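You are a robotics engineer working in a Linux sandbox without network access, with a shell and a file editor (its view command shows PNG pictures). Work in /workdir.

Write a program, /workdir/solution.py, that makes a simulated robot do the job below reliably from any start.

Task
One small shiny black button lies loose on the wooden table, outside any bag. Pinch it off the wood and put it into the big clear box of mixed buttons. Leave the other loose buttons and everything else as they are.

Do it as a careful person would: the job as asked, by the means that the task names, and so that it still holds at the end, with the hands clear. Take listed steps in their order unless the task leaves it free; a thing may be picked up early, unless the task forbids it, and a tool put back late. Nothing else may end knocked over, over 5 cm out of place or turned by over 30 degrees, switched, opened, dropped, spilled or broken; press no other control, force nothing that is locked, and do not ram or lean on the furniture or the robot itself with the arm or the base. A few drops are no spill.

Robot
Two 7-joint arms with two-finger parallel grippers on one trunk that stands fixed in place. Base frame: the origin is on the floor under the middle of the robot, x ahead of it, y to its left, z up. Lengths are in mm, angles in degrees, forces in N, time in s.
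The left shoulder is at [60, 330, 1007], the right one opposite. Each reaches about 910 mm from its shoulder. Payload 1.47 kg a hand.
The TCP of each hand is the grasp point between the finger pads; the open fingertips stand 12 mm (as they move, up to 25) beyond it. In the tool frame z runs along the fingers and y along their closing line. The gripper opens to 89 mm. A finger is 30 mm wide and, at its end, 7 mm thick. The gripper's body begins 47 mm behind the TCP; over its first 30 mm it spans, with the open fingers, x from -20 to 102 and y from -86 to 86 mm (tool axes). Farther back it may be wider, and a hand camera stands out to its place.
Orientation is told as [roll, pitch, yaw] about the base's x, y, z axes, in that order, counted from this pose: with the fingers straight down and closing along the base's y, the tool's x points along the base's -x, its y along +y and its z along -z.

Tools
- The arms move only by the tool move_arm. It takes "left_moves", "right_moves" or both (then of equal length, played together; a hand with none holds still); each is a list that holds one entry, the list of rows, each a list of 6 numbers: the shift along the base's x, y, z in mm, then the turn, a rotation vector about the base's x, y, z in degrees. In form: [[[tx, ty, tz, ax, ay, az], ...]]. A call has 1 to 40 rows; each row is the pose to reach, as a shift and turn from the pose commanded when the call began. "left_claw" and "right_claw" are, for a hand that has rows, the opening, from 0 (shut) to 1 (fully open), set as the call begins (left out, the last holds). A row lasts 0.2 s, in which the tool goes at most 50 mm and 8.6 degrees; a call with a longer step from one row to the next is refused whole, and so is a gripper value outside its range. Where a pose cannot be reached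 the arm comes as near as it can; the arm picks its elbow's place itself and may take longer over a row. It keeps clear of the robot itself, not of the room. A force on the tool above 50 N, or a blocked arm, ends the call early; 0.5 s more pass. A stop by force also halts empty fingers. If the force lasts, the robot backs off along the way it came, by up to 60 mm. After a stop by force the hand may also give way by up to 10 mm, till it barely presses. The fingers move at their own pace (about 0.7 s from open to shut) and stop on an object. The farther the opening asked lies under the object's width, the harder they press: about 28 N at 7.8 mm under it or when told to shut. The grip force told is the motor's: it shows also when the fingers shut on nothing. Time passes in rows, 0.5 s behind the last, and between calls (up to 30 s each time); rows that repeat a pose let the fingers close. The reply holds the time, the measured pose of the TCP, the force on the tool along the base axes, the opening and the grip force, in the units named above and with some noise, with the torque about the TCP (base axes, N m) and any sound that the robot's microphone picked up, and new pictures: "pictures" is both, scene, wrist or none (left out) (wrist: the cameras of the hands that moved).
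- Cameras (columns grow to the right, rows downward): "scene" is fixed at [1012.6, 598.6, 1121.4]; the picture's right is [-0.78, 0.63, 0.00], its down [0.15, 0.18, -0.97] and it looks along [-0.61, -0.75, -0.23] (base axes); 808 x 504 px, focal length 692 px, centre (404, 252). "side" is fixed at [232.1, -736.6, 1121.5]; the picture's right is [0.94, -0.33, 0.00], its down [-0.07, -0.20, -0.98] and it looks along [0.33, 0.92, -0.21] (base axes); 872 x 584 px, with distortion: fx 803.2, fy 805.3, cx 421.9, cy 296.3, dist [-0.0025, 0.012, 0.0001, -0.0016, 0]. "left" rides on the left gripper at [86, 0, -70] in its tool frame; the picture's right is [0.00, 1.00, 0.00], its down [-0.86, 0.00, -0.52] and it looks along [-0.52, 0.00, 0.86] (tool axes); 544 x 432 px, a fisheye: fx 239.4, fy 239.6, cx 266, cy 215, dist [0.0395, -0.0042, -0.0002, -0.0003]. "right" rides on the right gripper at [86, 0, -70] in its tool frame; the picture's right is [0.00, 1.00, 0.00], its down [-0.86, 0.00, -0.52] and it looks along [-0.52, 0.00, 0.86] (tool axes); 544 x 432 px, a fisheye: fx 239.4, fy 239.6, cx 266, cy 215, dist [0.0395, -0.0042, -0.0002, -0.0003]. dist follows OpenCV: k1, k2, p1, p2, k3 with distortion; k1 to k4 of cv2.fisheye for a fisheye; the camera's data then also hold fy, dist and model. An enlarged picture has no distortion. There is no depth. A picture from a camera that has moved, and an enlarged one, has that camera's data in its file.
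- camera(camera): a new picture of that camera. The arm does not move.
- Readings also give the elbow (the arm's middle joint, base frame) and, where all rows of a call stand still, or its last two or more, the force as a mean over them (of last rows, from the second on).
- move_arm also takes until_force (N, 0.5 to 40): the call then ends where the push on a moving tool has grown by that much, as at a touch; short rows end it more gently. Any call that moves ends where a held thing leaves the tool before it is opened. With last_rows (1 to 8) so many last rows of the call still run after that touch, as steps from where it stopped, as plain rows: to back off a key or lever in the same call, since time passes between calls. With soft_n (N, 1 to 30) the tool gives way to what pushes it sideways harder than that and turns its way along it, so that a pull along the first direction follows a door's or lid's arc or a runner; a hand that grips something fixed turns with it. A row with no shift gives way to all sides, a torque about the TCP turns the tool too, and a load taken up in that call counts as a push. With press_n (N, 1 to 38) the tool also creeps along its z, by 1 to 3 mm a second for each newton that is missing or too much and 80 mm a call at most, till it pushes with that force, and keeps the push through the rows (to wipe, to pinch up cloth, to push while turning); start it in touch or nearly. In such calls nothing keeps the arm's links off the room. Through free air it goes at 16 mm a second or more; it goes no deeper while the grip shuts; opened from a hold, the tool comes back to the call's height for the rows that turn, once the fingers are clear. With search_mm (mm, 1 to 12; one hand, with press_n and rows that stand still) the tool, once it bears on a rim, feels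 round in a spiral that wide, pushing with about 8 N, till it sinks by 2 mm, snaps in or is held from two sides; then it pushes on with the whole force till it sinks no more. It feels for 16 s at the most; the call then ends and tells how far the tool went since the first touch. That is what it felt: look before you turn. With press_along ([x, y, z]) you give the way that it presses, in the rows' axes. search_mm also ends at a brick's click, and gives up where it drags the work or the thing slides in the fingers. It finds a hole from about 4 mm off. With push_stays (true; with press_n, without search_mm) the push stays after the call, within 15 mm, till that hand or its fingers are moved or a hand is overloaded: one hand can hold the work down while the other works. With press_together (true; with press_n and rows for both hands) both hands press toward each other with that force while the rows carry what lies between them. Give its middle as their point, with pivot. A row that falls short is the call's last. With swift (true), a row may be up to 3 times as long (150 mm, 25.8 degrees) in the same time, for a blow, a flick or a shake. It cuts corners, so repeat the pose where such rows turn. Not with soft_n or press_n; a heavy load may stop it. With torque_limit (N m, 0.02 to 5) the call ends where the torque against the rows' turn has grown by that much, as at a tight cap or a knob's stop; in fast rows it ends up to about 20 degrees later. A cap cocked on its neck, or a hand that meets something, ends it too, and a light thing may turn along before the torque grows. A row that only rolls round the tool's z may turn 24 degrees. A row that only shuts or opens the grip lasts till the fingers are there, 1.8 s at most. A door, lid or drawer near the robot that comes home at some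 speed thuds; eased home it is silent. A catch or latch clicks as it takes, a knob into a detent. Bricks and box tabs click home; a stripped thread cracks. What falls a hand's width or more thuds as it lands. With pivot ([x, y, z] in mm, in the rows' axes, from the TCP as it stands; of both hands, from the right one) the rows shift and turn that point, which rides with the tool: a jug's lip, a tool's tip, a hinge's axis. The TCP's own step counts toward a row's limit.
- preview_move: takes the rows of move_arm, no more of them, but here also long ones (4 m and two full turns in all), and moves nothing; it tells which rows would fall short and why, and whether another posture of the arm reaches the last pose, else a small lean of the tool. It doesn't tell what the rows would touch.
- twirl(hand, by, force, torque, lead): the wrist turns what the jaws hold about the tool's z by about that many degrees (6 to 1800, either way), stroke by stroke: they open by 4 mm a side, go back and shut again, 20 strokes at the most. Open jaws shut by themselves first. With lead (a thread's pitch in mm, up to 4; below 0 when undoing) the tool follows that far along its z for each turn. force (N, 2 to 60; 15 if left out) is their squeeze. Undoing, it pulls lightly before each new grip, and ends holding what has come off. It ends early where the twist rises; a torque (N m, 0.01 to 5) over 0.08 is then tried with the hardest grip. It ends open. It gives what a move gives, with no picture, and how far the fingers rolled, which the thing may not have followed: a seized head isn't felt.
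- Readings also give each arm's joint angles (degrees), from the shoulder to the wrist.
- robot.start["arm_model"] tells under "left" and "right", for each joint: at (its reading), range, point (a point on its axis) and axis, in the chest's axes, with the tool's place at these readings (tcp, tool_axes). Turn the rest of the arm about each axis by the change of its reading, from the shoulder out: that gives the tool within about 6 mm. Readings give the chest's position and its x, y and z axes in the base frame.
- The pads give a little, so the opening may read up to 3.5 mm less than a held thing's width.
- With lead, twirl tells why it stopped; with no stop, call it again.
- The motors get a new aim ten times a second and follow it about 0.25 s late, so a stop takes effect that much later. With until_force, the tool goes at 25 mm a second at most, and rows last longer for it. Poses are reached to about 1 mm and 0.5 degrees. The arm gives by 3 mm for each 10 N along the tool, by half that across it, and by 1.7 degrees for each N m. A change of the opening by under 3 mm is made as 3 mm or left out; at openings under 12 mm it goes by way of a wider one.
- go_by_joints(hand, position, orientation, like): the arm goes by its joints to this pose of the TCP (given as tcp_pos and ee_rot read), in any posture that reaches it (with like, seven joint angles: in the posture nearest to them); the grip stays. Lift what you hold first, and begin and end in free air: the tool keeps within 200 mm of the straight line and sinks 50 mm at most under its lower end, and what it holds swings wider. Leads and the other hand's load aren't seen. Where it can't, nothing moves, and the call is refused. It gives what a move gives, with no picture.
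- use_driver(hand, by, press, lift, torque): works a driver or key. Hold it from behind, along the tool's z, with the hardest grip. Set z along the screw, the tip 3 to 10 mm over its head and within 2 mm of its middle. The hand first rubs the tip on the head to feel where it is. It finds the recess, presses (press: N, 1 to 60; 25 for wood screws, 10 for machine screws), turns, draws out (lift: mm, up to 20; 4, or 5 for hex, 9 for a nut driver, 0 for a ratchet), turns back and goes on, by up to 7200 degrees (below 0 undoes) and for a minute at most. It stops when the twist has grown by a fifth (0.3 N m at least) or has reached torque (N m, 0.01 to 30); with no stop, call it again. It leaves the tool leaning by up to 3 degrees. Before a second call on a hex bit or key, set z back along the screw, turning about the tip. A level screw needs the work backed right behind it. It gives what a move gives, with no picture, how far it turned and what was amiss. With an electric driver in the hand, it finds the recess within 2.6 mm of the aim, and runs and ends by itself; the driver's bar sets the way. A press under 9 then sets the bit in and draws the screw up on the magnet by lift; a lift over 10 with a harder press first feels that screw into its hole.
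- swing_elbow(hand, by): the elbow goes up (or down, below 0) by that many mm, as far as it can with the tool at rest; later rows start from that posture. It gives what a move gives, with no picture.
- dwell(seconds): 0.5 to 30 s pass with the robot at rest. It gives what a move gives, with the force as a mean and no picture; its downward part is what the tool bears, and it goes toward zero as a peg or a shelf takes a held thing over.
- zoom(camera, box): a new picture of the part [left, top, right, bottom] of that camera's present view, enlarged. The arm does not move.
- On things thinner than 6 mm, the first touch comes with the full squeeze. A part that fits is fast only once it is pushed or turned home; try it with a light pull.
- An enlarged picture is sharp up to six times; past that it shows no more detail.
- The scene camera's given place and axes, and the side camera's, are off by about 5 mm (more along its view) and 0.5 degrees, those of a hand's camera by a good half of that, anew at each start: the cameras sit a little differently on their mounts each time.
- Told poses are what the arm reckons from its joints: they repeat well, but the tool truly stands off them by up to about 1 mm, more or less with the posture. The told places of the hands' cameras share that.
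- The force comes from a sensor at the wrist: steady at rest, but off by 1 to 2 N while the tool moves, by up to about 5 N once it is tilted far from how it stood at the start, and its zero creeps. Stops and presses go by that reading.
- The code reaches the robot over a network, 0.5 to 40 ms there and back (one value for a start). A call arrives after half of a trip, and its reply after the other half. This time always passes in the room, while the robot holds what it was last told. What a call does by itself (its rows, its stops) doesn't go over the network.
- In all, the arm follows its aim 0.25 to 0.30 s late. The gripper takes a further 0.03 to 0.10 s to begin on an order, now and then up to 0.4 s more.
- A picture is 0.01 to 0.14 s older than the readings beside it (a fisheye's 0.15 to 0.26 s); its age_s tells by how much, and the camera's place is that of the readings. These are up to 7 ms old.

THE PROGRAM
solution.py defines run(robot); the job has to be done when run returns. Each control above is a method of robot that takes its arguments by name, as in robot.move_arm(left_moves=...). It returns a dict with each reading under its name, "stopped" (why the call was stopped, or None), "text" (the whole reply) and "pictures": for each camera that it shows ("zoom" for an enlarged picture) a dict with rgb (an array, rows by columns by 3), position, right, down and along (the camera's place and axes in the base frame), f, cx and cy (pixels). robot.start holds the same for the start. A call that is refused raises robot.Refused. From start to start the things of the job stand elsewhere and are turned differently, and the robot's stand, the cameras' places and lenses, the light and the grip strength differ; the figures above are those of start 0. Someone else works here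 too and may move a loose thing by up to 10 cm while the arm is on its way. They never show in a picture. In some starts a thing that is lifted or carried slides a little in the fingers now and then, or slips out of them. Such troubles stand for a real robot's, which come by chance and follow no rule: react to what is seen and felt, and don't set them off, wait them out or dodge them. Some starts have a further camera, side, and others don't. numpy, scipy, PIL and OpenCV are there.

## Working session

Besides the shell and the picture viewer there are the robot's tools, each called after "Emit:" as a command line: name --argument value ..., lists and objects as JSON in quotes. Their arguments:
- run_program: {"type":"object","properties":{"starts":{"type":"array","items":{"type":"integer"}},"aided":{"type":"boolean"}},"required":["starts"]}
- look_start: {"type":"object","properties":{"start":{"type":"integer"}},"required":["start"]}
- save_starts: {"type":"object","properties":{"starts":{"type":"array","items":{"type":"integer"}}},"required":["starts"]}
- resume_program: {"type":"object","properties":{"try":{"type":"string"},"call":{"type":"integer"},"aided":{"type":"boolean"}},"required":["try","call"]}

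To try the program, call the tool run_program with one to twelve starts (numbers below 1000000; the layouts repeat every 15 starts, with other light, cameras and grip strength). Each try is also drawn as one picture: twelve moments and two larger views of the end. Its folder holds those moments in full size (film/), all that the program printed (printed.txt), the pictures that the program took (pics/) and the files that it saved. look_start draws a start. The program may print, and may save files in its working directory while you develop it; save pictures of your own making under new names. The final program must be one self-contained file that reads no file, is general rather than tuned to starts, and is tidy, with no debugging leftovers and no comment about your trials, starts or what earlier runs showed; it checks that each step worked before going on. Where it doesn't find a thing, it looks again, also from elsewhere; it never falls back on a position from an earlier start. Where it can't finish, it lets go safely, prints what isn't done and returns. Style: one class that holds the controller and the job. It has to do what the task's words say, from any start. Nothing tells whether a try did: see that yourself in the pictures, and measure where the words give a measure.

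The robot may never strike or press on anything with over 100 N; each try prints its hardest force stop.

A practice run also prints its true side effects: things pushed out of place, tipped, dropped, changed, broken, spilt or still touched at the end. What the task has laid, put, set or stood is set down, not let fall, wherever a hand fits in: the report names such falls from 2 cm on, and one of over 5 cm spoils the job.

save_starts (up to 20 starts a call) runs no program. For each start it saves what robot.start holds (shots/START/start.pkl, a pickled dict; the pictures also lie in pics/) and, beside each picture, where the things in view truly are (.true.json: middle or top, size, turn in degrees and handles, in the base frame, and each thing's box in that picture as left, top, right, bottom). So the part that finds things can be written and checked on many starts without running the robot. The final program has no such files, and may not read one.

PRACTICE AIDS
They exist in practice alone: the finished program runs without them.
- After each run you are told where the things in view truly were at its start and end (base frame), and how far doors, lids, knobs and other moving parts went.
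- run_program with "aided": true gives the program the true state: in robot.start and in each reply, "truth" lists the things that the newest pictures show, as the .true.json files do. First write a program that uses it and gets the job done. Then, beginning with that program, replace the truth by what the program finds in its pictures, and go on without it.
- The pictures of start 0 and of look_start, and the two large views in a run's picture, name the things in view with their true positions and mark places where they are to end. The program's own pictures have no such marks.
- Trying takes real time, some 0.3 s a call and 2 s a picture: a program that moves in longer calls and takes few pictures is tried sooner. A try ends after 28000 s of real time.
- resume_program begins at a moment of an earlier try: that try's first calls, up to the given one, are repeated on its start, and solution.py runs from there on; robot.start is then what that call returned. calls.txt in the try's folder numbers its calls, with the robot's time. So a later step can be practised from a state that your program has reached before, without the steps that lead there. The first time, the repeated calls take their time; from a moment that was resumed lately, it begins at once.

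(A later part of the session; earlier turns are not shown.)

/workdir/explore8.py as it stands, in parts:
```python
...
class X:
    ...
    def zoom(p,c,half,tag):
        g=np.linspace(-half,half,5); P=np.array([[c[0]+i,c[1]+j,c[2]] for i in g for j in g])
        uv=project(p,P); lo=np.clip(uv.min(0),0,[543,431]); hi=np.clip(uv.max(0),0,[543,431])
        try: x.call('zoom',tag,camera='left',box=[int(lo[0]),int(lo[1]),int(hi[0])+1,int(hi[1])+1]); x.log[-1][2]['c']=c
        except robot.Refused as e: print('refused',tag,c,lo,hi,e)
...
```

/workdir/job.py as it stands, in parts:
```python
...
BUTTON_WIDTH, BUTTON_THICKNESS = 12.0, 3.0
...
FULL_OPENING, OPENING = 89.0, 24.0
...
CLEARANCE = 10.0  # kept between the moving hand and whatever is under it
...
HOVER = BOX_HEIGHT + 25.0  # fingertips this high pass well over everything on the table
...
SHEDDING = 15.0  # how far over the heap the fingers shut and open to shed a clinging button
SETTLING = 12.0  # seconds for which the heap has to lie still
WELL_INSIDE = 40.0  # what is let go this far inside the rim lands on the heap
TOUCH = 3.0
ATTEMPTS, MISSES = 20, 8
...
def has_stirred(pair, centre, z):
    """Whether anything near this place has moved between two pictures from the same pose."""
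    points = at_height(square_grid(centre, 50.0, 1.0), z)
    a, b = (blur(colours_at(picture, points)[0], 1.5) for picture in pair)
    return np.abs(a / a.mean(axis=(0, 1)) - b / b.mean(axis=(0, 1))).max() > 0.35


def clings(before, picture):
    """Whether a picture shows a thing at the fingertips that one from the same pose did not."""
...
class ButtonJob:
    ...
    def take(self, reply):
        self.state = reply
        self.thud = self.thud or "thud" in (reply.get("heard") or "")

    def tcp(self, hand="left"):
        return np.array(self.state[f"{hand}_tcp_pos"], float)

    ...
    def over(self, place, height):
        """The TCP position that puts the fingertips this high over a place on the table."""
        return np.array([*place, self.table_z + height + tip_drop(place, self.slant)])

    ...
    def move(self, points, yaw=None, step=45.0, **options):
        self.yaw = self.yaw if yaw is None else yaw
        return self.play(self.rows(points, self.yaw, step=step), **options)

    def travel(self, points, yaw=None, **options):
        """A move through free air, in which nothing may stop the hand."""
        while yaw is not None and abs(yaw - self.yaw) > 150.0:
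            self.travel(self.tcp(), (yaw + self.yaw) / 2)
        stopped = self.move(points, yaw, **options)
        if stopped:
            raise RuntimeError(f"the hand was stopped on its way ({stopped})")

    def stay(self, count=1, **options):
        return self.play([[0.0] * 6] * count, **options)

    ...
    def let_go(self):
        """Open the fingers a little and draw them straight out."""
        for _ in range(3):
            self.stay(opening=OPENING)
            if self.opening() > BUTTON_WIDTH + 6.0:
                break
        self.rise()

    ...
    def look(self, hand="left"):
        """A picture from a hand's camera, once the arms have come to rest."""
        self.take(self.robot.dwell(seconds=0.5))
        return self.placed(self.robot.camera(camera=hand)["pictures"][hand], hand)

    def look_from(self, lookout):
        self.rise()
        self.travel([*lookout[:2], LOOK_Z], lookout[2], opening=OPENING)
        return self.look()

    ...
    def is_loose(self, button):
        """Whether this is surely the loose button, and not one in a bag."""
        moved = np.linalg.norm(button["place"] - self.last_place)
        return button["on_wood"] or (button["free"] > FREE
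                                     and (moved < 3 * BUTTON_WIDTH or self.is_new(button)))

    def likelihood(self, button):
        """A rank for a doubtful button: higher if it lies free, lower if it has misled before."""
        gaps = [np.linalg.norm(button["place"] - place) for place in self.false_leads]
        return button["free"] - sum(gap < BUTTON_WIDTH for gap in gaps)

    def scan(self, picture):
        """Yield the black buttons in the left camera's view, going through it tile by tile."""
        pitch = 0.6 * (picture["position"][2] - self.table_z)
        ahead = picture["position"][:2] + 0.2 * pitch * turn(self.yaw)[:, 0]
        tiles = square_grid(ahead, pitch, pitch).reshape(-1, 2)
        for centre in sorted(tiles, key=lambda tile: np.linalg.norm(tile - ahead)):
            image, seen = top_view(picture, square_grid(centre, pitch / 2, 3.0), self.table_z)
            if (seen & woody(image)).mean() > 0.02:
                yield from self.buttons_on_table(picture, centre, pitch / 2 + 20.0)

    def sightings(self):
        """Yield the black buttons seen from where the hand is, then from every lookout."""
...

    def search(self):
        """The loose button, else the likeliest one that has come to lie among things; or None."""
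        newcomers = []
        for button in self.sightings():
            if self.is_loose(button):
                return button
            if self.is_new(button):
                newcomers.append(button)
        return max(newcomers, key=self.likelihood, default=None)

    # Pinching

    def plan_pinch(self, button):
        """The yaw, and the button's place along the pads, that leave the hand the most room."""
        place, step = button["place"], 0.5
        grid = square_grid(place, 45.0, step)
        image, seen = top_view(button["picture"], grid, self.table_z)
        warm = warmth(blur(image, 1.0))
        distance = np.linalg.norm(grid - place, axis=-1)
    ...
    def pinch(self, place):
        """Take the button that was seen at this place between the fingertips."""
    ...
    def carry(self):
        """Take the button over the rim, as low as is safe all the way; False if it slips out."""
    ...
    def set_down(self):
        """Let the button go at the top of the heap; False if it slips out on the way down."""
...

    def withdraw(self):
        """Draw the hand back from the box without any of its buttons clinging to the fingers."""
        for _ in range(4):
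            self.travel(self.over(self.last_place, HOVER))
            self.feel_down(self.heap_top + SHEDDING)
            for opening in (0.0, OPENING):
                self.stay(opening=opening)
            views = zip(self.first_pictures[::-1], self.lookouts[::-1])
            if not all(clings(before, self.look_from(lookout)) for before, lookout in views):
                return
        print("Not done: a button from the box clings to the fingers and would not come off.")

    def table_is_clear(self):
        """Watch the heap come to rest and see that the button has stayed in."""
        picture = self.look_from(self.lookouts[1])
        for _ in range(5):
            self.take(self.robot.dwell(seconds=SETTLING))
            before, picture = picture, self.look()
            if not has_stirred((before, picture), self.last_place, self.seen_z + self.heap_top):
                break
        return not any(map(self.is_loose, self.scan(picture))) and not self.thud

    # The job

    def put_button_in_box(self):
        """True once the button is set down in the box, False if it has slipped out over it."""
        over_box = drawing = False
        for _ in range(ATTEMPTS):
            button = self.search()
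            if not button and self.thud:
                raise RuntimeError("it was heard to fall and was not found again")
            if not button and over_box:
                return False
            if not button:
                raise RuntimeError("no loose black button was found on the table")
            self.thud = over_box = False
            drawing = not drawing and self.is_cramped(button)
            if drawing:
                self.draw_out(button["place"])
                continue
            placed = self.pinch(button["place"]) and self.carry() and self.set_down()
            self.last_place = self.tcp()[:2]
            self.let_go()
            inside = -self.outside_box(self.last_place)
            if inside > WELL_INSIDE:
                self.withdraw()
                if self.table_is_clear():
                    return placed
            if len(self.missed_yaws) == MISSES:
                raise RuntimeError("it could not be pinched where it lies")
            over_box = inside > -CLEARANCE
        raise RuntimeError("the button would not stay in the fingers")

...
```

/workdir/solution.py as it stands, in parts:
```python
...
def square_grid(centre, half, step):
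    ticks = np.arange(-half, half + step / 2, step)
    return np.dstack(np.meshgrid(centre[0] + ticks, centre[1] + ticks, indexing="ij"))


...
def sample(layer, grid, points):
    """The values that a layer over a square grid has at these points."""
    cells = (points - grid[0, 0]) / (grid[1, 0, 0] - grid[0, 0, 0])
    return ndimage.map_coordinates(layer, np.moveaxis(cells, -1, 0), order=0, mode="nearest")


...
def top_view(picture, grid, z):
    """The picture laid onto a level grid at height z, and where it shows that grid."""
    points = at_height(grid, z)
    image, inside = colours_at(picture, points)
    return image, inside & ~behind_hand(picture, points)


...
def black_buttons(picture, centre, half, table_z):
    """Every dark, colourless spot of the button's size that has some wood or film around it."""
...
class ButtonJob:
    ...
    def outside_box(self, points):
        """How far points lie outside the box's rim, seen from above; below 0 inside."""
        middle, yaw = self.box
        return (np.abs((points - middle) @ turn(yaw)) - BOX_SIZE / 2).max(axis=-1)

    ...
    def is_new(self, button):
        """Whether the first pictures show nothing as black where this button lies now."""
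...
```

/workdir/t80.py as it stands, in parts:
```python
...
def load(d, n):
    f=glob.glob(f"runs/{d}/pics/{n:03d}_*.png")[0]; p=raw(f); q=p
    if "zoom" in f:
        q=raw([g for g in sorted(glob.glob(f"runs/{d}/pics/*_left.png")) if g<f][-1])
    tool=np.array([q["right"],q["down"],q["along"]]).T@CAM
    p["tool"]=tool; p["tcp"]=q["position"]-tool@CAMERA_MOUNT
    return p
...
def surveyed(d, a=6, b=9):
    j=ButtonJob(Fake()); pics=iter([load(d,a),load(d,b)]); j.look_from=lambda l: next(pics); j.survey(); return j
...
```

Emit:
run_program --starts '[1149,1150,1151,1152,1153,1154,1155,1156,1157,1158,1159,1160]' --aided true

```text
start 1149: the program ran to its end; ended at 92 s after 108 calls; force stops 0; side effects: none; picture: runs/100_start1149/film.png
truly, at the start (base frame, mm): small button middle [421.0, 159.0, 741.0], turned 60.0 degrees; button box middle [722.0, -70.0, 779.0], turned -44.0 degrees; baseball cap middle [577.0, 317.0, 768.0]; zip bag middle [581.0, 124.0, 740.0]; large button middle [625.0, 71.0, 742.0], turned 12.0 degrees; large button middle [608.0, 44.0, 742.0], turned 52.0 degrees; large button middle [652.0, 87.0, 742.0], turned -28.0 degrees; small button middle [692.0, 109.0, 741.0], turned 79.0 degrees; zip bag middle [720.0, 133.0, 741.0]; zip bag middle [752.0, 209.0, 741.0]; zip bag middle [752.0, 191.0, 740.0]
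truly, at the end (base frame, mm): small button middle [686.0, -86.0, 783.0], turned -18.0 degrees; button box middle [722.0, -70.0, 779.0], turned -44.0 degrees
71.0  |lid 22,6,,,,,,,2 z-27 |rise - |shed - |down - |open -

start 1150: the program ran to its end; ended at 112 s after 129 calls; force stops 0; side effects: none; picture: runs/100_start1150/film.png
truly, at the start (base frame, mm): small button middle [428.0, 274.0, 741.0], turned 79.0 degrees; button box middle [722.0, 0.0, 779.0], turned -44.0 degrees; large button middle [608.0, 114.0, 742.0], turned 52.0 degrees
truly, at the end (base frame, mm): small button middle [698.0, -2.0, 793.0], turned 114.0 degrees; button box middle [722.0, 0.0, 779.0], turned -44.0 degrees; large button middle [608.0, 114.0, 742.0], turned 52.0 degrees; large button middle [778.0, 110.0, 742.0], turned 110.0 degrees; large button middle [625.0, 142.0, 742.0], turned 12.0 degrees; large button middle [652.0, 158.0, 742.0], turned -28.0 degrees; small button middle [692.0, 179.0, 741.0], turned 79.0 degrees; bag of large cream buttons middle [822.0, 154.0, 753.0], turned -45.0 degrees; bag of small yellow buttons middle [878.0, 109.0, 752.0], turned -45.0 degrees; bag of small yellow buttons middle [892.0, 51.0, 749.0], turned -45.0 degrees; zip bag middle [720.0, 204.0, 741.0]; zip bag middle [776.0, 195.0, 743.0]; zip bag middle [581.0, 195.0, 740.0]; bag of blue buttons middle [877.0, 139.0, 748.0], turned -45.0 degrees; new zip bag middle [923.0, -51.0, 747.0]; new zip bag middle [921.0, -54.0, 745.0]
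73.0  |lid 19,,,2 z-18 |rise - |shed - |down - |open -

start 1151: the program ran to its end; ended at 100 s after 113 calls; force stops 0; side effects: none; picture: runs/100_start1151/film.png
truly, at the start (base frame, mm): small button middle [455.0, 189.0, 741.0], turned 50.0 degrees; button box middle [722.0, -70.0, 779.0], turned -44.0 degrees; baseball cap middle [577.0, 317.0, 768.0]; large button middle [608.0, 44.0, 742.0], turned 52.0 degrees; large button middle [625.0, 71.0, 742.0], turned 12.0 degrees; zip bag middle [581.0, 124.0, 740.0]; large button middle [652.0, 87.0, 742.0], turned -28.0 degrees; small button middle [692.0, 109.0, 741.0], turned 79.0 degrees
truly, at the end (base frame, mm): small button middle [685.0, -66.0, 792.0], turned 77.0 degrees; button box middle [722.0, -70.0, 779.0], turned -44.0 degrees
70.0  |lid 15 z-18 |rise - |shed - |down - |open -

start 1152: the program ran to its end; ended at 96 s after 113 calls; force stops 0; side effects: none; picture: runs/100_start1152/film.png
truly, at the start (base frame, mm): small button middle [538.0, 53.0, 741.0], turned -79.0 degrees; button box middle [722.0, -70.0, 779.0], turned -44.0 degrees; baseball cap middle [577.0, 317.0, 768.0]
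truly, at the end (base frame, mm): small button middle [693.0, -78.0, 793.0], turned -73.0 degrees; button box middle [722.0, -70.0, 779.0], turned -44.0 degrees
70.0  |lid 18 z-18 |rise - |shed - |down - |open -

start 1153: the program ran to its end; ended at 95 s after 108 calls; force stops 0; side effects: none; picture: runs/100_start1153/film.png
truly, at the start (base frame, mm): small button middle [401.0, 169.0, 741.0], turned -130.0 degrees; button box middle [687.0, -106.0, 779.0], turned -44.0 degrees; baseball cap middle [542.0, 281.0, 768.0]; zip bag middle [546.0, 89.0, 740.0]
truly, at the end (base frame, mm): small button middle [620.0, -80.0, 780.0], turned 10.0 degrees; button box middle [687.0, -106.0, 779.0], turned -44.0 degrees; large button middle [573.0, 8.0, 742.0], turned 52.0 degrees; large button middle [743.0, 4.0, 742.0], turned 110.0 degrees; large button middle [590.0, 36.0, 742.0], turned 12.0 degrees; large button middle [616.0, 51.0, 742.0], turned -28.0 degrees; small button middle [656.0, 73.0, 741.0], turned 79.0 degrees; bag of large cream buttons middle [787.0, 48.0, 753.0], turned -45.0 degrees; zip bag middle [685.0, 98.0, 741.0]; bag of small yellow buttons middle [843.0, 3.0, 752.0], turned -45.0 degrees; bag of small yellow buttons middle [857.0, -56.0, 749.0], turned -45.0 degrees; zip bag middle [741.0, 88.0, 743.0]; zip bag middle [546.0, 89.0, 740.0]; bag of blue buttons middle [841.0, 33.0, 748.0], turned -45.0 degrees; bag of blue buttons middle [804.0, 81.0, 746.0], turned -45.0 degrees; new zip bag middle [887.0, -158.0, 747.0]
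67.0  |lid 14,,,,,,,,,,2 z-16 |rise - |shed ,,,36 |down - |open -

start 1154: the program ran to its end; ended at 45 s after 33 calls; force stops 0; side effects: small button was let fall 3 cm into its place; picture: runs/100_start1154/film.png
truly, at the start (base frame, mm): small button middle [421.0, 186.0, 741.0], turned -65.0 degrees; button box middle [722.0, -70.0, 779.0], turned -44.0 degrees; baseball cap middle [577.0, 317.0, 768.0]; zip bag middle [581.0, 124.0, 740.0]; large button middle [625.0, 71.0, 742.0], turned 12.0 degrees; large button middle [608.0, 44.0, 742.0], turned 52.0 degrees; large button middle [652.0, 87.0, 742.0], turned -28.0 degrees; small button middle [692.0, 109.0, 741.0], turned 79.0 degrees
truly, at the end (base frame, mm): small button middle [657.0, -22.0, 776.0], turned -6.0 degrees; button box middle [722.0, -70.0, 779.0], turned -44.0 degrees; large button middle [608.0, 44.0, 742.0], turned 52.0 degrees; large button middle [625.0, 71.0, 742.0], turned 12.0 degrees; large button middle [652.0, 87.0, 742.0], turned -28.0 degrees; large button middle [778.0, 40.0, 742.0], turned 110.0 degrees; small button middle [692.0, 109.0, 741.0], turned 79.0 degrees; zip bag middle [720.0, 133.0, 741.0]; bag of large cream buttons middle [822.0, 84.0, 753.0], turned -45.0 degrees; zip bag middle [581.0, 124.0, 740.0]; zip bag middle [776.0, 124.0, 743.0]; bag of small yellow buttons middle [878.0, 39.0, 752.0], turned -45.0 degrees; bag of small yellow buttons middle [892.0, -20.0, 749.0], turned -45.0 degrees; bag of blue buttons middle [839.0, 117.0, 746.0], turned -45.0 degrees; bag of blue buttons middle [877.0, 69.0, 748.0], turned -45.0 degrees; zip bag middle [752.0, 191.0, 740.0]
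69.0

start 1155: the program ran to its end; ended at 97 s after 108 calls; force stops 0; side effects: none; picture: runs/100_start1155/film.png
truly, at the start (base frame, mm): small button middle [443.0, 163.0, 741.0], turned 13.0 degrees; button box middle [652.0, -71.0, 779.0], turned -44.0 degrees; baseball cap middle [507.0, 316.0, 768.0]; zip bag middle [511.0, 124.0, 740.0]
truly, at the end (base frame, mm): small button middle [614.0, -59.0, 793.0], turned -5.0 degrees; button box middle [652.0, -71.0, 779.0], turned -44.0 degrees
68.0  |lid 13 z-12 |rise - |shed - |down - |open -

start 1156: the program ran to its end; ended at 99 s after 113 calls; force stops 0; side effects: none; picture: runs/100_start1156/film.png
truly, at the start (base frame, mm): small button middle [395.0, 206.0, 741.0], turned 1.0 degrees; button box middle [652.0, -70.0, 779.0], turned -44.0 degrees; baseball cap middle [507.0, 317.0, 768.0]; zip bag middle [511.0, 124.0, 740.0]; large button middle [554.0, 71.0, 742.0], turned 12.0 degrees; large button middle [581.0, 87.0, 742.0], turned -28.0 degrees; large button middle [538.0, 44.0, 742.0], turned 52.0 degrees; small button middle [621.0, 109.0, 741.0], turned 79.0 degrees; zip bag middle [649.0, 133.0, 741.0]; zip bag middle [681.0, 209.0, 741.0]; zip bag middle [681.0, 191.0, 740.0]; zip bag middle [713.0, 235.0, 742.0]
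truly, at the end (base frame, mm): small button middle [617.0, -68.0, 794.0], turned 4.0 degrees; button box middle [652.0, -70.0, 779.0], turned -44.0 degrees
70.0  |lid 11 z-11 |rise - |shed - |down - |open -

start 1157: the program ran to its end; ended at 97 s after 108 calls; force stops 0; side effects: none; picture: runs/100_start1157/film.png
truly, at the start (base frame, mm): small button middle [536.0, 95.0, 741.0], turned 137.0 degrees; button box middle [722.0, -71.0, 779.0], turned -44.0 degrees; zip bag middle [581.0, 124.0, 740.0]; baseball cap middle [578.0, 316.0, 768.0]; large button middle [608.0, 43.0, 742.0], turned 52.0 degrees; large button middle [625.0, 71.0, 742.0], turned 12.0 degrees; large button middle [652.0, 87.0, 742.0], turned -28.0 degrees
truly, at the end (base frame, mm): small button middle [695.0, -81.0, 793.0], turned 6.0 degrees; button box middle [722.0, -71.0, 779.0], turned -44.0 degrees
74.0  |lid 21 z-22 |rise - |shed - |down - |open -

start 1158: the program ran to its end; ended at 98 s after 113 calls; force stops 0; side effects: none; picture: runs/100_start1158/film.png
truly, at the start (base frame, mm): small button middle [439.0, 176.0, 741.0], turned 110.0 degrees; button box middle [687.0, -35.0, 779.0], turned -44.0 degrees; baseball cap middle [542.0, 352.0, 768.0]; zip bag middle [546.0, 159.0, 740.0]; large button middle [590.0, 106.0, 742.0], turned 12.0 degrees; large button middle [573.0, 79.0, 742.0], turned 52.0 degrees; large button middle [616.0, 122.0, 742.0], turned -28.0 degrees; small button middle [656.0, 144.0, 741.0], turned 79.0 degrees; zip bag middle [685.0, 168.0, 741.0]; zip bag middle [717.0, 244.0, 741.0]; zip bag middle [716.0, 226.0, 740.0]
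truly, at the end (base frame, mm): small button middle [654.0, -27.0, 793.0], turned 120.0 degrees; button box middle [687.0, -35.0, 779.0], turned -44.0 degrees
68.0  |lid 12 z-13 |rise - |shed - |down - |open -

start 1159: the program ran to its end; ended at 56 s after 35 calls; force stops 0; side effects: small button was let fall 4 cm into its place; picture: runs/100_start1159/film.png
truly, at the start (base frame, mm): small button middle [474.0, 209.0, 741.0], turned -42.0 degrees; button box middle [722.0, -71.0, 779.0], turned -44.0 degrees; baseball cap middle [578.0, 316.0, 768.0]; zip bag middle [581.0, 124.0, 740.0]; large button middle [625.0, 71.0, 742.0], turned 12.0 degrees; large button middle [608.0, 43.0, 742.0], turned 52.0 degrees; large button middle [652.0, 87.0, 742.0], turned -28.0 degrees; small button middle [692.0, 108.0, 741.0], turned 79.0 degrees; zip bag middle [720.0, 133.0, 741.0]; zip bag middle [752.0, 209.0, 741.0]; zip bag middle [752.0, 191.0, 740.0]
truly, at the end (base frame, mm): small button middle [691.0, -80.0, 785.0], turned 128.0 degrees; button box middle [722.0, -71.0, 779.0], turned -44.0 degrees
72.0

start 1160: the program ran to its end; ended at 46 s after 33 calls; force stops 0; side effects: none; picture: runs/100_start1160/film.png
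truly, at the start (base frame, mm): small button middle [415.0, 275.0, 741.0], turned 134.0 degrees; button box middle [722.0, 0.0, 779.0], turned -44.0 degrees; baseball cap middle [577.0, 387.0, 768.0]; zip bag middle [581.0, 195.0, 740.0]; large button middle [608.0, 114.0, 742.0], turned 52.0 degrees; large button middle [625.0, 142.0, 742.0], turned 12.0 degrees; large button middle [652.0, 158.0, 742.0], turned -28.0 degrees; small button middle [692.0, 179.0, 741.0], turned 79.0 degrees
truly, at the end (base frame, mm): small button middle [683.0, 7.0, 793.0], turned 20.0 degrees; button box middle [722.0, 0.0, 779.0], turned -44.0 degrees; large button middle [608.0, 114.0, 742.0], turned 52.0 degrees; large button middle [778.0, 110.0, 742.0], turned 110.0 degrees; large button middle [625.0, 142.0, 742.0], turned 12.0 degrees; large button middle [652.0, 158.0, 742.0], turned -28.0 degrees; small button middle [692.0, 179.0, 741.0], turned 79.0 degrees; bag of large cream buttons middle [822.0, 154.0, 753.0], turned -45.0 degrees; bag of small yellow buttons middle [878.0, 109.0, 752.0], turned -45.0 degrees; bag of small yellow buttons middle [892.0, 51.0, 749.0], turned -45.0 degrees; zip bag middle [720.0, 204.0, 741.0]; zip bag middle [776.0, 195.0, 743.0]; zip bag middle [581.0, 195.0, 740.0]; bag of blue buttons middle [877.0, 139.0, 748.0], turned -45.0 degrees; new zip bag middle [923.0, -51.0, 747.0]; new zip bag middle [921.0, -54.0, 745.0]
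70.0
```

```bash
cd /workdir; cp job_v15.py solution.py; cat > t83.py <<'E'
from t80 import *
d="088_start263"; j=surveyed(d); ims=[]
def centre(p):
    h,w=p["rgb"].shape[:2]; ray=p["along"]+p["right"]*(w/2-p["cx"])/p["f"]+p["down"]*(h/2-p["cy"])/p["f"]
    return (p["position"]+ray*(740-p["position"][2])/ray[2])[:2]
for f in sorted(glob.glob(f"runs/{d}/pics/*zoom.png")):
    n=int(f.split('/')[-1][:3])
    if not 122<n<215: continue
    p=load(d,n)
    for b in black_buttons(p,centre(p),130,740.):
        b["picture"]=p
        if j.outside_box(b["place"])<-10: continue
        if j.is_new(b) or b["on_wood"]:
            print(n, b["place"].round().tolist(), round(float(b["free"]),2), bool(b["on_wood"]), bool(b["on_edge"]), round(sample(j.inland,j.map,b["place"][None])[0]))
            row=[cv2.resize(top_view(q,square_grid(b["place"],30,0.4),741.)[0][...,::-1].astype(np.uint8),(150,150)) for q in (p,*j.first_pictures)]
            ims.append(np.vstack(row))
cv2.imwrite("v/m.png",np.hstack(ims[:8]))
E
python3 t83.py
```

```text
126 [664.0, 208.0] 0.99 True True 178
158 [882.0, 74.0] 0.98 False True 192
162 [884.0, -6.0] 0.78 False True 185
187 [882.0, 75.0] 0.98 False True 191
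212 [882.0, 74.0] 0.98 False True 192
```

View /workdir/v/m.png

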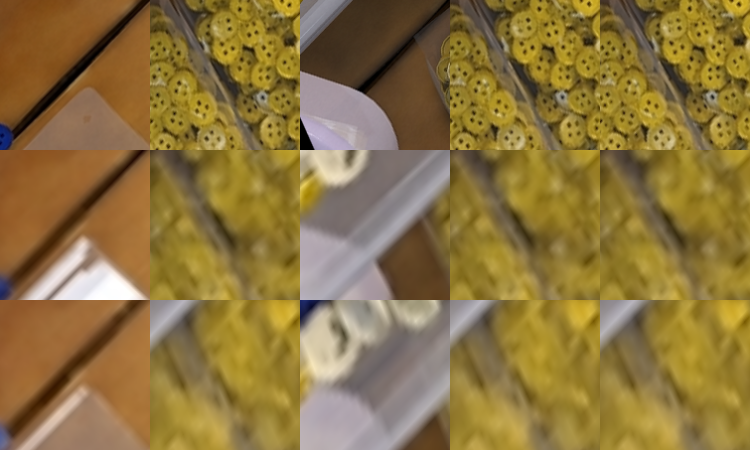

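```bash
cd /workdir; python3 - <<'E'
s=open("job.py").read()
def rep(a,b):
    global s
    assert s.count(a)==1,(s.count(a),a); s=s.replace(a,b)
def between(a,b,new):
    global s
    i=s.index(a); k=s.index(b,i); s=s[:i]+new+s[k:]
between("    def likelihood(self","    def scan(self",'''    def doubts(self, button):
        """How often a closer look at this button's place has shown nothing."""
        return sum(np.linalg.norm(button["place"] - place) < BUTTON_WIDTH
                   for place in self.false_leads)

''')
between("    def search(self):","    # Pinching",'''    def search(self):
        """The loose button, else the likeliest one that has come to lie among things; or None."""
        likely = []
        for button in self.sightings():
            if self.is_loose(button) and not self.doubts(button):
                return button
            if (self.is_loose(button) or self.is_new(button)) and self.doubts(button) < 2:
                likely.append(button)
        return max(likely, key=lambda button: button["free"] - self.doubts(button), default=None)

''')
between("    def withdraw(self):","    # The job",'''    def withdraw(self):
        """Draw the hand back from the box without any of its buttons clinging to the fingers."""
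        for _ in range(4):
            self.move(self.over(self.last_place, self.heap_top + SHEDDING), step=5.0)
            for opening in (0.0, OPENING):
                self.stay(opening=opening)
            views = zip(self.first_pictures[::-1], self.lookouts[::-1])
            if not all(clings(before, self.look_from(lookout)) for before, lookout in views):
                return
            self.travel(self.over(self.last_place, HOVER))
        print("Not done: a button from the box clings to the fingers and would not come off.")

    def table_is_clear(self):
        """Watch the heap come to rest and see that the button has stayed in."""
        picture = self.look_from(self.lookouts[1])
        for _ in range(10):
            self.take(self.robot.dwell(seconds=STILL))
            before, picture = picture, self.look()
            if not has_stirred((before, picture), self.last_place, self.seen_z + self.heap_top):
                break
        return not any(map(self.is_loose, self.scan(picture))) and not self.thud

''')
between('''            placed = self.pinch(button["place"])''','''        raise RuntimeError("the button would not stay''','''            if self.pinch(button["place"]):
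                placed = self.carry() and self.set_down()
                self.last_place = self.tcp()[:2]
                inside = -self.outside_box(self.last_place)
                over_box = inside > -CLEARANCE
                if inside > WELL_INSIDE:
                    self.withdraw()
                    if self.table_is_clear():
                        return placed
            self.let_go()
            if len(self.missed_yaws) == MISSES:
                raise RuntimeError("it could not be pinched where it lies")
''')
rep('''SETTLING = 12.0  # seconds for which the heap has to lie still
''','''SETTLING = 12.0  # seconds for which the fingers cover the button once it is let go
STILL = 5.0  # seconds for which the heap then has to lie still
''')
open("job.py","w").write(s)
E
cp job.py job_v16.py; cp job.py solution.py; awk 'length>100' job.py; python3 -c "import job"; sed -n '/def set_down/,$p' job.py
```

```text
    def set_down(self):
        """Let the button go at the top of the heap; False if it slips out on the way down."""
        self.feel_down(self.heap_top - HEAP_DIP)
        if not self.holding():
            return False
        if self.tip_height() > self.heap_top + 5.0:
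            raise RuntimeError("the fingers did not get down to the buttons in the box")
        self.move(self.tcp() + [0.0, 0.0, BUTTON_THICKNESS + 1.0], opening=BUTTON_WIDTH + 5.0)
        # A heap that gives way can flick the button up, so the nearly shut fingers cover it.
        self.stay(opening=BUTTON_WIDTH / 2)
        self.take(self.robot.dwell(seconds=SETTLING))
        return True

    def withdraw(self):
        """Draw the hand back from the box without any of its buttons clinging to the fingers."""
        for _ in range(4):
            self.move(self.over(self.last_place, self.heap_top + SHEDDING), step=5.0)
            for opening in (0.0, OPENING):
                self.stay(opening=opening)
            views = zip(self.first_pictures[::-1], self.lookouts[::-1])
            if not all(clings(before, self.look_from(lookout)) for before, lookout in views):
                return
            self.travel(self.over(self.last_place, HOVER))
        print("Not done: a button from the box clings to the fingers and would not come off.")

    def table_is_clear(self):
        """Watch the heap come to rest and see that the button has stayed in."""
        picture = self.look_from(self.lookouts[1])
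        for _ in range(10):
            self.take(self.robot.dwell(seconds=STILL))
            before, picture = picture, self.look()
            if not has_stirred((before, picture), self.last_place, self.seen_z + self.heap_top):
                break
        return not any(map(self.is_loose, self.scan(picture))) and not self.thud

    # The job

    def put_button_in_box(self):
        """True once the button is set down in the box, False if it has slipped out over it."""
        over_box = drawing = False
        for _ in range(ATTEMPTS):
            button = self.search()
            if not button and self.thud:
                raise RuntimeError("it was heard to fall and was not found again")
            if not button and over_box:
                return False
            if not button:
                raise RuntimeError("no loose black button was found on the table")
            self.thud = over_box = False
            drawing = not drawing and self.is_cramped(button)
            if drawing:
                self.draw_out(button["place"])
                continue
            if self.pinch(button["place"]):
                placed = self.carry() and self.set_down()
                self.last_place = self.tcp()[:2]
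                inside = -self.outside_box(self.last_place)
                over_box = inside > -CLEARANCE
                if inside > WELL_INSIDE:
                    self.withdraw()
                    if self.table_is_clear():
                        return placed
            self.let_go()
            if len(self.missed_yaws) == MISSES:
                raise RuntimeError("it could not be pinched where it lies")
        raise RuntimeError("the button would not stay in the fingers")

    def back_out(self):
        """Lay a button that is still held back on the table, and lift the hand clear."""
        if self.holding():
            self.move(self.route(self.last_place))
            self.feel_down(-20.0)
        self.let_go()

    def run(self):
        try:
            self.get_ready()
            self.survey()
            if self.put_button_in_box():
                print("Done: the black button is set down in the box.")
            else:
                print("Not set down: the black button slipped out over the box. It is nowhere "
                      "on the table, so it should lie in the box.")
        except (RuntimeError, self.robot.Refused) as reason:
            print(f"Not done: the black button is not set down in the box, since {reason}.")
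            self.back_out()


def run(robot):
    ButtonJob(robot).run()
```

```bash
cd /workdir; python3 - <<'E'
s=open("job.py").read()
a='self.move(self.over(self.last_place, self.heap_top + SHEDDING), step=5.0)\n'
assert s.count(a)==1
s=s.replace(a,'self.move(self.over(self.last_place, self.heap_top + SHEDDING), until_force=TOUCH)\n')
open("job.py","w").write(s)
E
cp job.py job_v16.py; cp job.py solution.py; awk 'length>100' job.py; python3 -c "import job"
```

```text
(no output)
```

Emit:
run_program --starts '[284,285,286,287,288,289,290,291,292,293,294,295]'

```text
start 284: the program ran to its end; ended at 74 s after 52 calls; force stops 0; side effects: none; picture: runs/101_start284/film.png
truly, at the start (base frame, mm): small button middle [421.0, 186.0, 741.0], turned -65.0 degrees; button box middle [722.0, -70.0, 779.0], turned -44.0 degrees; baseball cap middle [577.0, 317.0, 768.0]; zip bag middle [581.0, 124.0, 740.0]; large button middle [625.0, 71.0, 742.0], turned 12.0 degrees; large button middle [608.0, 44.0, 742.0], turned 52.0 degrees; large button middle [652.0, 87.0, 742.0], turned -28.0 degrees; small button middle [692.0, 109.0, 741.0], turned 79.0 degrees
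truly, at the end (base frame, mm): small button middle [700.0, -72.0, 793.0], turned -34.0 degrees; button box middle [722.0, -70.0, 779.0], turned -44.0 degrees; zip bag middle [581.0, 124.0, 740.0]; baseball cap middle [577.0, 317.0, 768.0]; large button middle [625.0, 71.0, 742.0], turned 12.0 degrees; large button middle [608.0, 44.0, 742.0], turned 52.0 degrees; large button middle [652.0, 87.0, 742.0], turned -28.0 degrees; small button middle [692.0, 109.0, 741.0], turned 79.0 degrees; zip bag middle [720.0, 133.0, 741.0]; zip bag middle [752.0, 191.0, 740.0]; zip bag middle [752.0, 209.0, 741.0]; zip bag middle [776.0, 124.0, 743.0]; zip bag middle [783.0, 235.0, 742.0]; large button middle [778.0, 40.0, 742.0], turned 110.0 degrees; bag of large cream buttons middle [822.0, 84.0, 753.0], turned -45.0 degrees; bag of a few white buttons middle [802.0, 285.0, 743.0], turned -45.0 degrees
Done: the black button is set down in the box.

start 285: the program ran to its end; ended at 75 s after 57 calls; force stops 0; side effects: none; picture: runs/101_start285/film.png
truly, at the start (base frame, mm): small button middle [443.0, 163.0, 741.0], turned 13.0 degrees; button box middle [652.0, -71.0, 779.0], turned -44.0 degrees; baseball cap middle [507.0, 316.0, 768.0]; zip bag middle [511.0, 124.0, 740.0]
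truly, at the end (base frame, mm): small button middle [614.0, -68.0, 792.0], turned -132.0 degrees; button box middle [652.0, -71.0, 779.0], turned -44.0 degrees; zip bag middle [511.0, 124.0, 740.0]; large button middle [581.0, 87.0, 742.0], turned -28.0 degrees; large button middle [554.0, 71.0, 742.0], turned 12.0 degrees; baseball cap middle [507.0, 316.0, 768.0]; small button middle [621.0, 108.0, 741.0], turned 79.0 degrees; large button middle [538.0, 43.0, 742.0], turned 52.0 degrees; zip bag middle [649.0, 133.0, 741.0]; zip bag middle [681.0, 191.0, 740.0]; zip bag middle [681.0, 209.0, 741.0]; zip bag middle [705.0, 124.0, 743.0]; zip bag middle [713.0, 235.0, 742.0]; large button middle [708.0, 39.0, 742.0], turned 110.0 degrees; bag of large cream buttons middle [751.0, 83.0, 753.0], turned -45.0 degrees; bag of blue buttons middle [769.0, 117.0, 746.0], turned -45.0 degrees
Done: the black button is set down in the box.

start 286: the program ran to its end; ended at 180 s after 154 calls; force stops 0; side effects: small button was let fall 3 cm into its place; picture: runs/101_start286/film.png
truly, at the start (base frame, mm): small button middle [395.0, 206.0, 741.0], turned 1.0 degrees; button box middle [652.0, -70.0, 779.0], turned -44.0 degrees; baseball cap middle [507.0, 317.0, 768.0]; zip bag middle [511.0, 124.0, 740.0]; large button middle [554.0, 71.0, 742.0], turned 12.0 degrees; large button middle [581.0, 87.0, 742.0], turned -28.0 degrees; large button middle [538.0, 44.0, 742.0], turned 52.0 degrees; small button middle [621.0, 109.0, 741.0], turned 79.0 degrees; zip bag middle [649.0, 133.0, 741.0]; zip bag middle [681.0, 209.0, 741.0]; zip bag middle [681.0, 191.0, 740.0]
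truly, at the end (base frame, mm): small button middle [594.0, 19.0, 789.0], turned 154.0 degrees; button box middle [652.0, -70.0, 779.0], turned -44.0 degrees; zip bag middle [510.0, 124.0, 740.0]; large button middle [581.0, 87.0, 742.0], turned -28.0 degrees; large button middle [554.0, 71.0, 742.0], turned 12.0 degrees; baseball cap middle [507.0, 317.0, 768.0]; small button middle [621.0, 109.0, 741.0], turned 79.0 degrees; large button middle [542.0, 47.0, 742.0], turned 67.0 degrees; zip bag middle [649.0, 133.0, 741.0]; zip bag middle [681.0, 191.0, 740.0]; zip bag middle [681.0, 209.0, 741.0]; zip bag middle [705.0, 124.0, 743.0]; zip bag middle [713.0, 235.0, 742.0]; large button middle [708.0, 40.0, 742.0], turned 110.0 degrees; bag of large cream buttons middle [751.0, 84.0, 753.0], turned -45.0 degrees; bag of blue buttons middle [769.0, 117.0, 746.0], turned -45.0 degrees
Not set down: the black button slipped out over the box. It is nowhere on the table, so it should lie in the box.

start 287: the program ran to its end; ended at 76 s after 57 calls; force stops 0; side effects: none; picture: runs/101_start287/film.png
truly, at the start (base frame, mm): small button middle [536.0, 95.0, 741.0], turned 137.0 degrees; button box middle [722.0, -70.0, 779.0], turned -44.0 degrees; baseball cap middle [577.0, 317.0, 768.0]; zip bag middle [581.0, 124.0, 740.0]; large button middle [625.0, 71.0, 742.0], turned 12.0 degrees; large button middle [608.0, 44.0, 742.0], turned 52.0 degrees; large button middle [652.0, 87.0, 742.0], turned -28.0 degrees; small button middle [692.0, 109.0, 741.0], turned 79.0 degrees; zip bag middle [720.0, 133.0, 741.0]; zip bag middle [752.0, 209.0, 741.0]; zip bag middle [752.0, 191.0, 740.0]
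truly, at the end (base frame, mm): small button middle [684.0, -83.0, 782.0], turned 175.0 degrees; button box middle [722.0, -70.0, 779.0], turned -44.0 degrees; zip bag middle [581.0, 124.0, 740.0]; baseball cap middle [577.0, 317.0, 768.0]; large button middle [625.0, 71.0, 742.0], turned 12.0 degrees; large button middle [608.0, 44.0, 742.0], turned 52.0 degrees; large button middle [652.0, 87.0, 742.0], turned -28.0 degrees; small button middle [692.0, 109.0, 741.0], turned 79.0 degrees; zip bag middle [720.0, 133.0, 741.0]; zip bag middle [752.0, 191.0, 740.0]; zip bag middle [752.0, 209.0, 741.0]; zip bag middle [776.0, 124.0, 743.0]; zip bag middle [783.0, 235.0, 742.0]; large button middle [778.0, 40.0, 742.0], turned 110.0 degrees; bag of large cream buttons middle [822.0, 84.0, 753.0], turned -45.0 degrees; bag of a few white buttons middle [802.0, 285.0, 743.0], turned -45.0 degrees
Done: the black button is set down in the box.

start 288: the program ran to its end; ended at 354 s after 394 calls; force stops 0; side effects: button black was dropped, not set down; small button was let fall 8 cm into its place; picture: runs/101_start288/film.png
truly, at the start (base frame, mm): small button middle [439.0, 176.0, 741.0], turned 110.0 degrees; button box middle [687.0, -35.0, 779.0], turned -44.0 degrees; baseball cap middle [542.0, 352.0, 768.0]; zip bag middle [546.0, 159.0, 740.0]; large button middle [573.0, 79.0, 742.0], turned 52.0 degrees
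truly, at the end (base frame, mm): small button middle [596.0, 38.0, 741.0], turned 104.0 degrees; button box middle [695.0, -42.0, 779.0], turned -44.0 degrees; large button middle [573.0, 79.0, 742.0], turned 52.0 degrees; large button middle [590.0, 106.0, 742.0], turned 12.0 degrees; zip bag middle [546.0, 159.0, 740.0]; large button middle [616.0, 122.0, 742.0], turned -28.0 degrees; small button middle [656.0, 144.0, 741.0], turned 79.0 degrees; zip bag middle [685.0, 168.0, 741.0]; large button middle [743.0, 75.0, 742.0], turned 110.0 degrees; zip bag middle [741.0, 159.0, 743.0]; bag of large cream buttons middle [787.0, 119.0, 753.0], turned -45.0 degrees; zip bag middle [716.0, 226.0, 740.0]; baseball cap middle [543.0, 352.0, 768.0]; zip bag middle [717.0, 244.0, 741.0]; bag of small yellow buttons middle [843.0, 74.0, 752.0], turned -45.0 degrees
Not done: the black button is not set down in the box, since no loose black button was found on the table.

start 289: the program ran to its end; ended at 79 s after 57 calls; force stops 0; side effects: small button was let fall 2 cm into its place; picture: runs/101_start289/film.png
truly, at the start (base frame, mm): small button middle [474.0, 209.0, 741.0], turned -42.0 degrees; button box middle [722.0, -71.0, 779.0], turned -44.0 degrees; baseball cap middle [578.0, 316.0, 768.0]; zip bag middle [581.0, 124.0, 740.0]; large button middle [625.0, 71.0, 742.0], turned 12.0 degrees; large button middle [608.0, 43.0, 742.0], turned 52.0 degrees; large button middle [652.0, 87.0, 742.0], turned -28.0 degrees; small button middle [692.0, 108.0, 741.0], turned 79.0 degrees
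truly, at the end (base frame, mm): small button middle [685.0, -64.0, 793.0], turned -116.0 degrees; button box middle [722.0, -71.0, 779.0], turned -44.0 degrees; zip bag middle [581.0, 124.0, 740.0]; baseball cap middle [578.0, 316.0, 768.0]; large button middle [625.0, 71.0, 742.0], turned 12.0 degrees; large button middle [608.0, 43.0, 742.0], turned 52.0 degrees; large button middle [652.0, 87.0, 742.0], turned -28.0 degrees; small button middle [692.0, 108.0, 741.0], turned 79.0 degrees; zip bag middle [720.0, 133.0, 741.0]; zip bag middle [752.0, 191.0, 740.0]; zip bag middle [752.0, 209.0, 741.0]; zip bag middle [776.0, 124.0, 743.0]; zip bag middle [784.0, 235.0, 742.0]; large button middle [778.0, 39.0, 742.0], turned 110.0 degrees; bag of large cream buttons middle [822.0, 83.0, 753.0], turned -45.0 degrees; bag of a few white buttons middle [803.0, 285.0, 743.0], turned -45.0 degrees
Done: the black button is set down in the box.

start 290: the program ran to its end; ended at 100 s after 80 calls; force stops 0; side effects: none; picture: runs/101_start290/film.png
truly, at the start (base frame, mm): small button middle [415.0, 275.0, 741.0], turned 134.0 degrees; button box middle [722.0, 0.0, 779.0], turned -44.0 degrees; large button middle [608.0, 114.0, 742.0], turned 52.0 degrees; baseball cap middle [578.0, 387.0, 768.0]; large button middle [625.0, 142.0, 742.0], turned 12.0 degrees; zip bag middle [581.0, 195.0, 740.0]; large button middle [652.0, 157.0, 742.0], turned -28.0 degrees; small button middle [692.0, 179.0, 741.0], turned 79.0 degrees
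truly, at the end (base frame, mm): small button middle [706.0, 5.0, 798.0], turned 129.0 degrees; button box middle [722.0, 0.0, 779.0], turned -44.0 degrees; zip bag middle [581.0, 195.0, 740.0]; large button middle [608.0, 114.0, 742.0], turned 52.0 degrees; large button middle [625.0, 142.0, 742.0], turned 12.0 degrees; large button middle [652.0, 157.0, 742.0], turned -28.0 degrees; small button middle [692.0, 179.0, 741.0], turned 79.0 degrees; baseball cap middle [578.0, 387.0, 768.0]; zip bag middle [720.0, 204.0, 741.0]; zip bag middle [776.0, 194.0, 743.0]; zip bag middle [752.0, 262.0, 740.0]; large button middle [778.0, 110.0, 742.0], turned 110.0 degrees; zip bag middle [752.0, 279.0, 741.0]; bag of large cream buttons middle [822.0, 154.0, 753.0], turned -45.0 degrees; zip bag middle [784.0, 306.0, 742.0]; bag of blue buttons middle [839.0, 187.0, 746.0], turned -45.0 degrees
Done: the black button is set down in the box.

start 291: the program ran to its end; ended at 79 s after 62 calls; force stops 0; side effects: none; picture: runs/101_start291/film.png
truly, at the start (base frame, mm): small button middle [641.0, 251.0, 741.0], turned 159.0 degrees; button box middle [687.0, -35.0, 779.0], turned -44.0 degrees; baseball cap middle [542.0, 352.0, 768.0]; zip bag middle [546.0, 160.0, 740.0]; large button middle [573.0, 79.0, 742.0], turned 52.0 degrees; large button middle [590.0, 107.0, 742.0], turned 12.0 degrees; large button middle [616.0, 122.0, 742.0], turned -28.0 degrees; small button middle [656.0, 144.0, 741.0], turned 79.0 degrees
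truly, at the end (base frame, mm): small button middle [650.0, -27.0, 794.0], turned -151.0 degrees; button box middle [687.0, -35.0, 779.0], turned -44.0 degrees; zip bag middle [546.0, 160.0, 740.0]; large button middle [590.0, 107.0, 742.0], turned 12.0 degrees; large button middle [573.0, 79.0, 742.0], turned 52.0 degrees; large button middle [616.0, 122.0, 742.0], turned -28.0 degrees; small button middle [656.0, 144.0, 741.0], turned 79.0 degrees; baseball cap middle [542.0, 352.0, 768.0]; zip bag middle [685.0, 169.0, 741.0]; zip bag middle [716.0, 227.0, 740.0]; zip bag middle [716.0, 244.0, 741.0]; zip bag middle [741.0, 159.0, 743.0]; large button middle [743.0, 75.0, 742.0], turned 110.0 degrees; bag of large cream buttons middle [787.0, 119.0, 753.0], turned -45.0 degrees; zip bag middle [748.0, 271.0, 742.0]; bag of blue buttons middle [804.0, 152.0, 746.0], turned -45.0 degrees
Done: the black button is set down in the box.

start 292: the program ran to its end; ended at 72 s after 52 calls; force stops 0; side effects: none; picture: runs/101_start292/film.png
truly, at the start (base frame, mm): small button middle [407.0, 207.0, 741.0], turned -171.0 degrees; button box middle [722.0, -70.0, 779.0], turned -44.0 degrees; baseball cap middle [577.0, 317.0, 768.0]; large button middle [608.0, 44.0, 742.0], turned 52.0 degrees; large button middle [625.0, 71.0, 742.0], turned 12.0 degrees; zip bag middle [581.0, 124.0, 740.0]; large button middle [652.0, 87.0, 742.0], turned -28.0 degrees; small button middle [692.0, 109.0, 741.0], turned 79.0 degrees
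truly, at the end (base frame, mm): small button middle [685.0, -66.0, 793.0], turned -130.0 degrees; button box middle [722.0, -70.0, 779.0], turned -44.0 degrees; zip bag middle [581.0, 124.0, 740.0]; baseball cap middle [577.0, 317.0, 768.0]; large button middle [625.0, 71.0, 742.0], turned 12.0 degrees; large button middle [608.0, 44.0, 742.0], turned 52.0 degrees; large button middle [652.0, 87.0, 742.0], turned -28.0 degrees; small button middle [692.0, 109.0, 741.0], turned 79.0 degrees; zip bag middle [720.0, 133.0, 741.0]; zip bag middle [752.0, 191.0, 740.0]; zip bag middle [752.0, 209.0, 741.0]; zip bag middle [776.0, 124.0, 743.0]; zip bag middle [783.0, 235.0, 742.0]; large button middle [778.0, 40.0, 742.0], turned 110.0 degrees; bag of large cream buttons middle [822.0, 84.0, 753.0], turned -45.0 degrees; bag of a few white buttons middle [802.0, 285.0, 743.0], turned -45.0 degrees
Done: the black button is set down in the box.

start 293: the program ran to its end; ended at 73 s after 56 calls; force stops 0; side effects: none; picture: runs/101_start293/film.png
truly, at the start (base frame, mm): small button middle [450.0, 275.0, 741.0], turned -94.0 degrees; button box middle [722.0, 0.0, 779.0], turned -44.0 degrees; baseball cap middle [577.0, 387.0, 768.0]; zip bag middle [581.0, 195.0, 740.0]
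truly, at the end (base frame, mm): small button middle [684.0, 4.0, 793.0], turned -155.0 degrees; button box middle [722.0, 0.0, 779.0], turned -44.0 degrees; zip bag middle [581.0, 195.0, 740.0]; large button middle [608.0, 114.0, 742.0], turned 52.0 degrees; large button middle [625.0, 142.0, 742.0], turned 12.0 degrees; large button middle [652.0, 158.0, 742.0], turned -28.0 degrees; small button middle [692.0, 179.0, 741.0], turned 79.0 degrees; baseball cap middle [577.0, 387.0, 768.0]; zip bag middle [720.0, 204.0, 741.0]; zip bag middle [776.0, 195.0, 743.0]; large button middle [778.0, 110.0, 742.0], turned 110.0 degrees; zip bag middle [752.0, 262.0, 740.0]; zip bag middle [752.0, 280.0, 741.0]; bag of large cream buttons middle [822.0, 154.0, 753.0], turned -45.0 degrees; zip bag middle [783.0, 306.0, 742.0]; bag of blue buttons middle [839.0, 188.0, 746.0], turned -45.0 degrees
Done: the black button is set down in the box.

start 294: the program ran to its end; ended at 74 s after 52 calls; force stops 0; side effects: none; picture: runs/101_start294/film.png
truly, at the start (base frame, mm): small button middle [421.0, 159.0, 741.0], turned 60.0 degrees; button box middle [722.0, -70.0, 779.0], turned -44.0 degrees; baseball cap middle [577.0, 317.0, 768.0]; zip bag middle [581.0, 124.0, 740.0]; large button middle [625.0, 71.0, 742.0], turned 12.0 degrees; large button middle [608.0, 44.0, 742.0], turned 52.0 degrees; large button middle [652.0, 87.0, 742.0], turned -28.0 degrees; small button middle [692.0, 109.0, 741.0], turned 79.0 degrees
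truly, at the end (base frame, mm): small button middle [681.0, -90.0, 780.0], turned -64.0 degrees; button box middle [722.0, -70.0, 779.0], turned -44.0 degrees; zip bag middle [581.0, 124.0, 740.0]; baseball cap middle [577.0, 317.0, 768.0]; large button middle [625.0, 71.0, 742.0], turned 12.0 degrees; large button middle [608.0, 44.0, 742.0], turned 52.0 degrees; large button middle [652.0, 87.0, 742.0], turned -28.0 degrees; small button middle [692.0, 109.0, 741.0], turned 79.0 degrees; zip bag middle [720.0, 133.0, 741.0]; zip bag middle [752.0, 191.0, 740.0]; zip bag middle [752.0, 209.0, 741.0]; zip bag middle [776.0, 124.0, 743.0]; zip bag middle [783.0, 235.0, 742.0]; large button middle [778.0, 40.0, 742.0], turned 110.0 degrees; bag of large cream buttons middle [822.0, 84.0, 753.0], turned -45.0 degrees; bag of a few white buttons middle [802.0, 285.0, 743.0], turned -45.0 degrees
Done: the black button is set down in the box.

start 295: the program ran to its end; ended at 85 s after 59 calls; force stops 0; side effects: none; picture: runs/101_start295/film.png
truly, at the start (base frame, mm): small button middle [428.0, 274.0, 741.0], turned 79.0 degrees; button box middle [722.0, 0.0, 779.0], turned -44.0 degrees; baseball cap middle [577.0, 387.0, 768.0]; zip bag middle [581.0, 195.0, 740.0]; large button middle [625.0, 142.0, 742.0], turned 12.0 degrees; large button middle [652.0, 158.0, 742.0], turned -28.0 degrees; large button middle [608.0, 114.0, 742.0], turned 52.0 degrees; small button middle [692.0, 179.0, 741.0], turned 79.0 degrees; zip bag middle [720.0, 204.0, 741.0]; zip bag middle [752.0, 280.0, 741.0]; zip bag middle [752.0, 262.0, 740.0]; zip bag middle [783.0, 306.0, 742.0]; bag of a few white buttons middle [802.0, 356.0, 743.0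], turned -45.0 degrees
truly, at the end (base frame, mm): small button middle [684.0, 6.0, 792.0], turned 45.0 degrees; button box middle [722.0, 0.0, 779.0], turned -44.0 degrees; zip bag middle [581.0, 195.0, 740.0]; large button middle [608.0, 114.0, 742.0], turned 52.0 degrees; large button middle [625.0, 142.0, 742.0], turned 12.0 degrees; large button middle [652.0, 158.0, 742.0], turned -28.0 degrees; small button middle [692.0, 179.0, 741.0], turned 79.0 degrees; baseball cap middle [577.0, 387.0, 768.0]; zip bag middle [720.0, 204.0, 741.0]; zip bag middle [776.0, 195.0, 743.0]; zip bag middle [752.0, 262.0, 740.0]; large button middle [778.0, 110.0, 742.0], turned 110.0 degrees; zip bag middle [752.0, 280.0, 741.0]; bag of large cream buttons middle [822.0, 154.0, 753.0], turned -45.0 degrees; zip bag middle [783.0, 306.0, 742.0]; bag of blue buttons middle [839.0, 188.0, 746.0], turned -45.0 degrees
Done: the black button is set down in the box.
```

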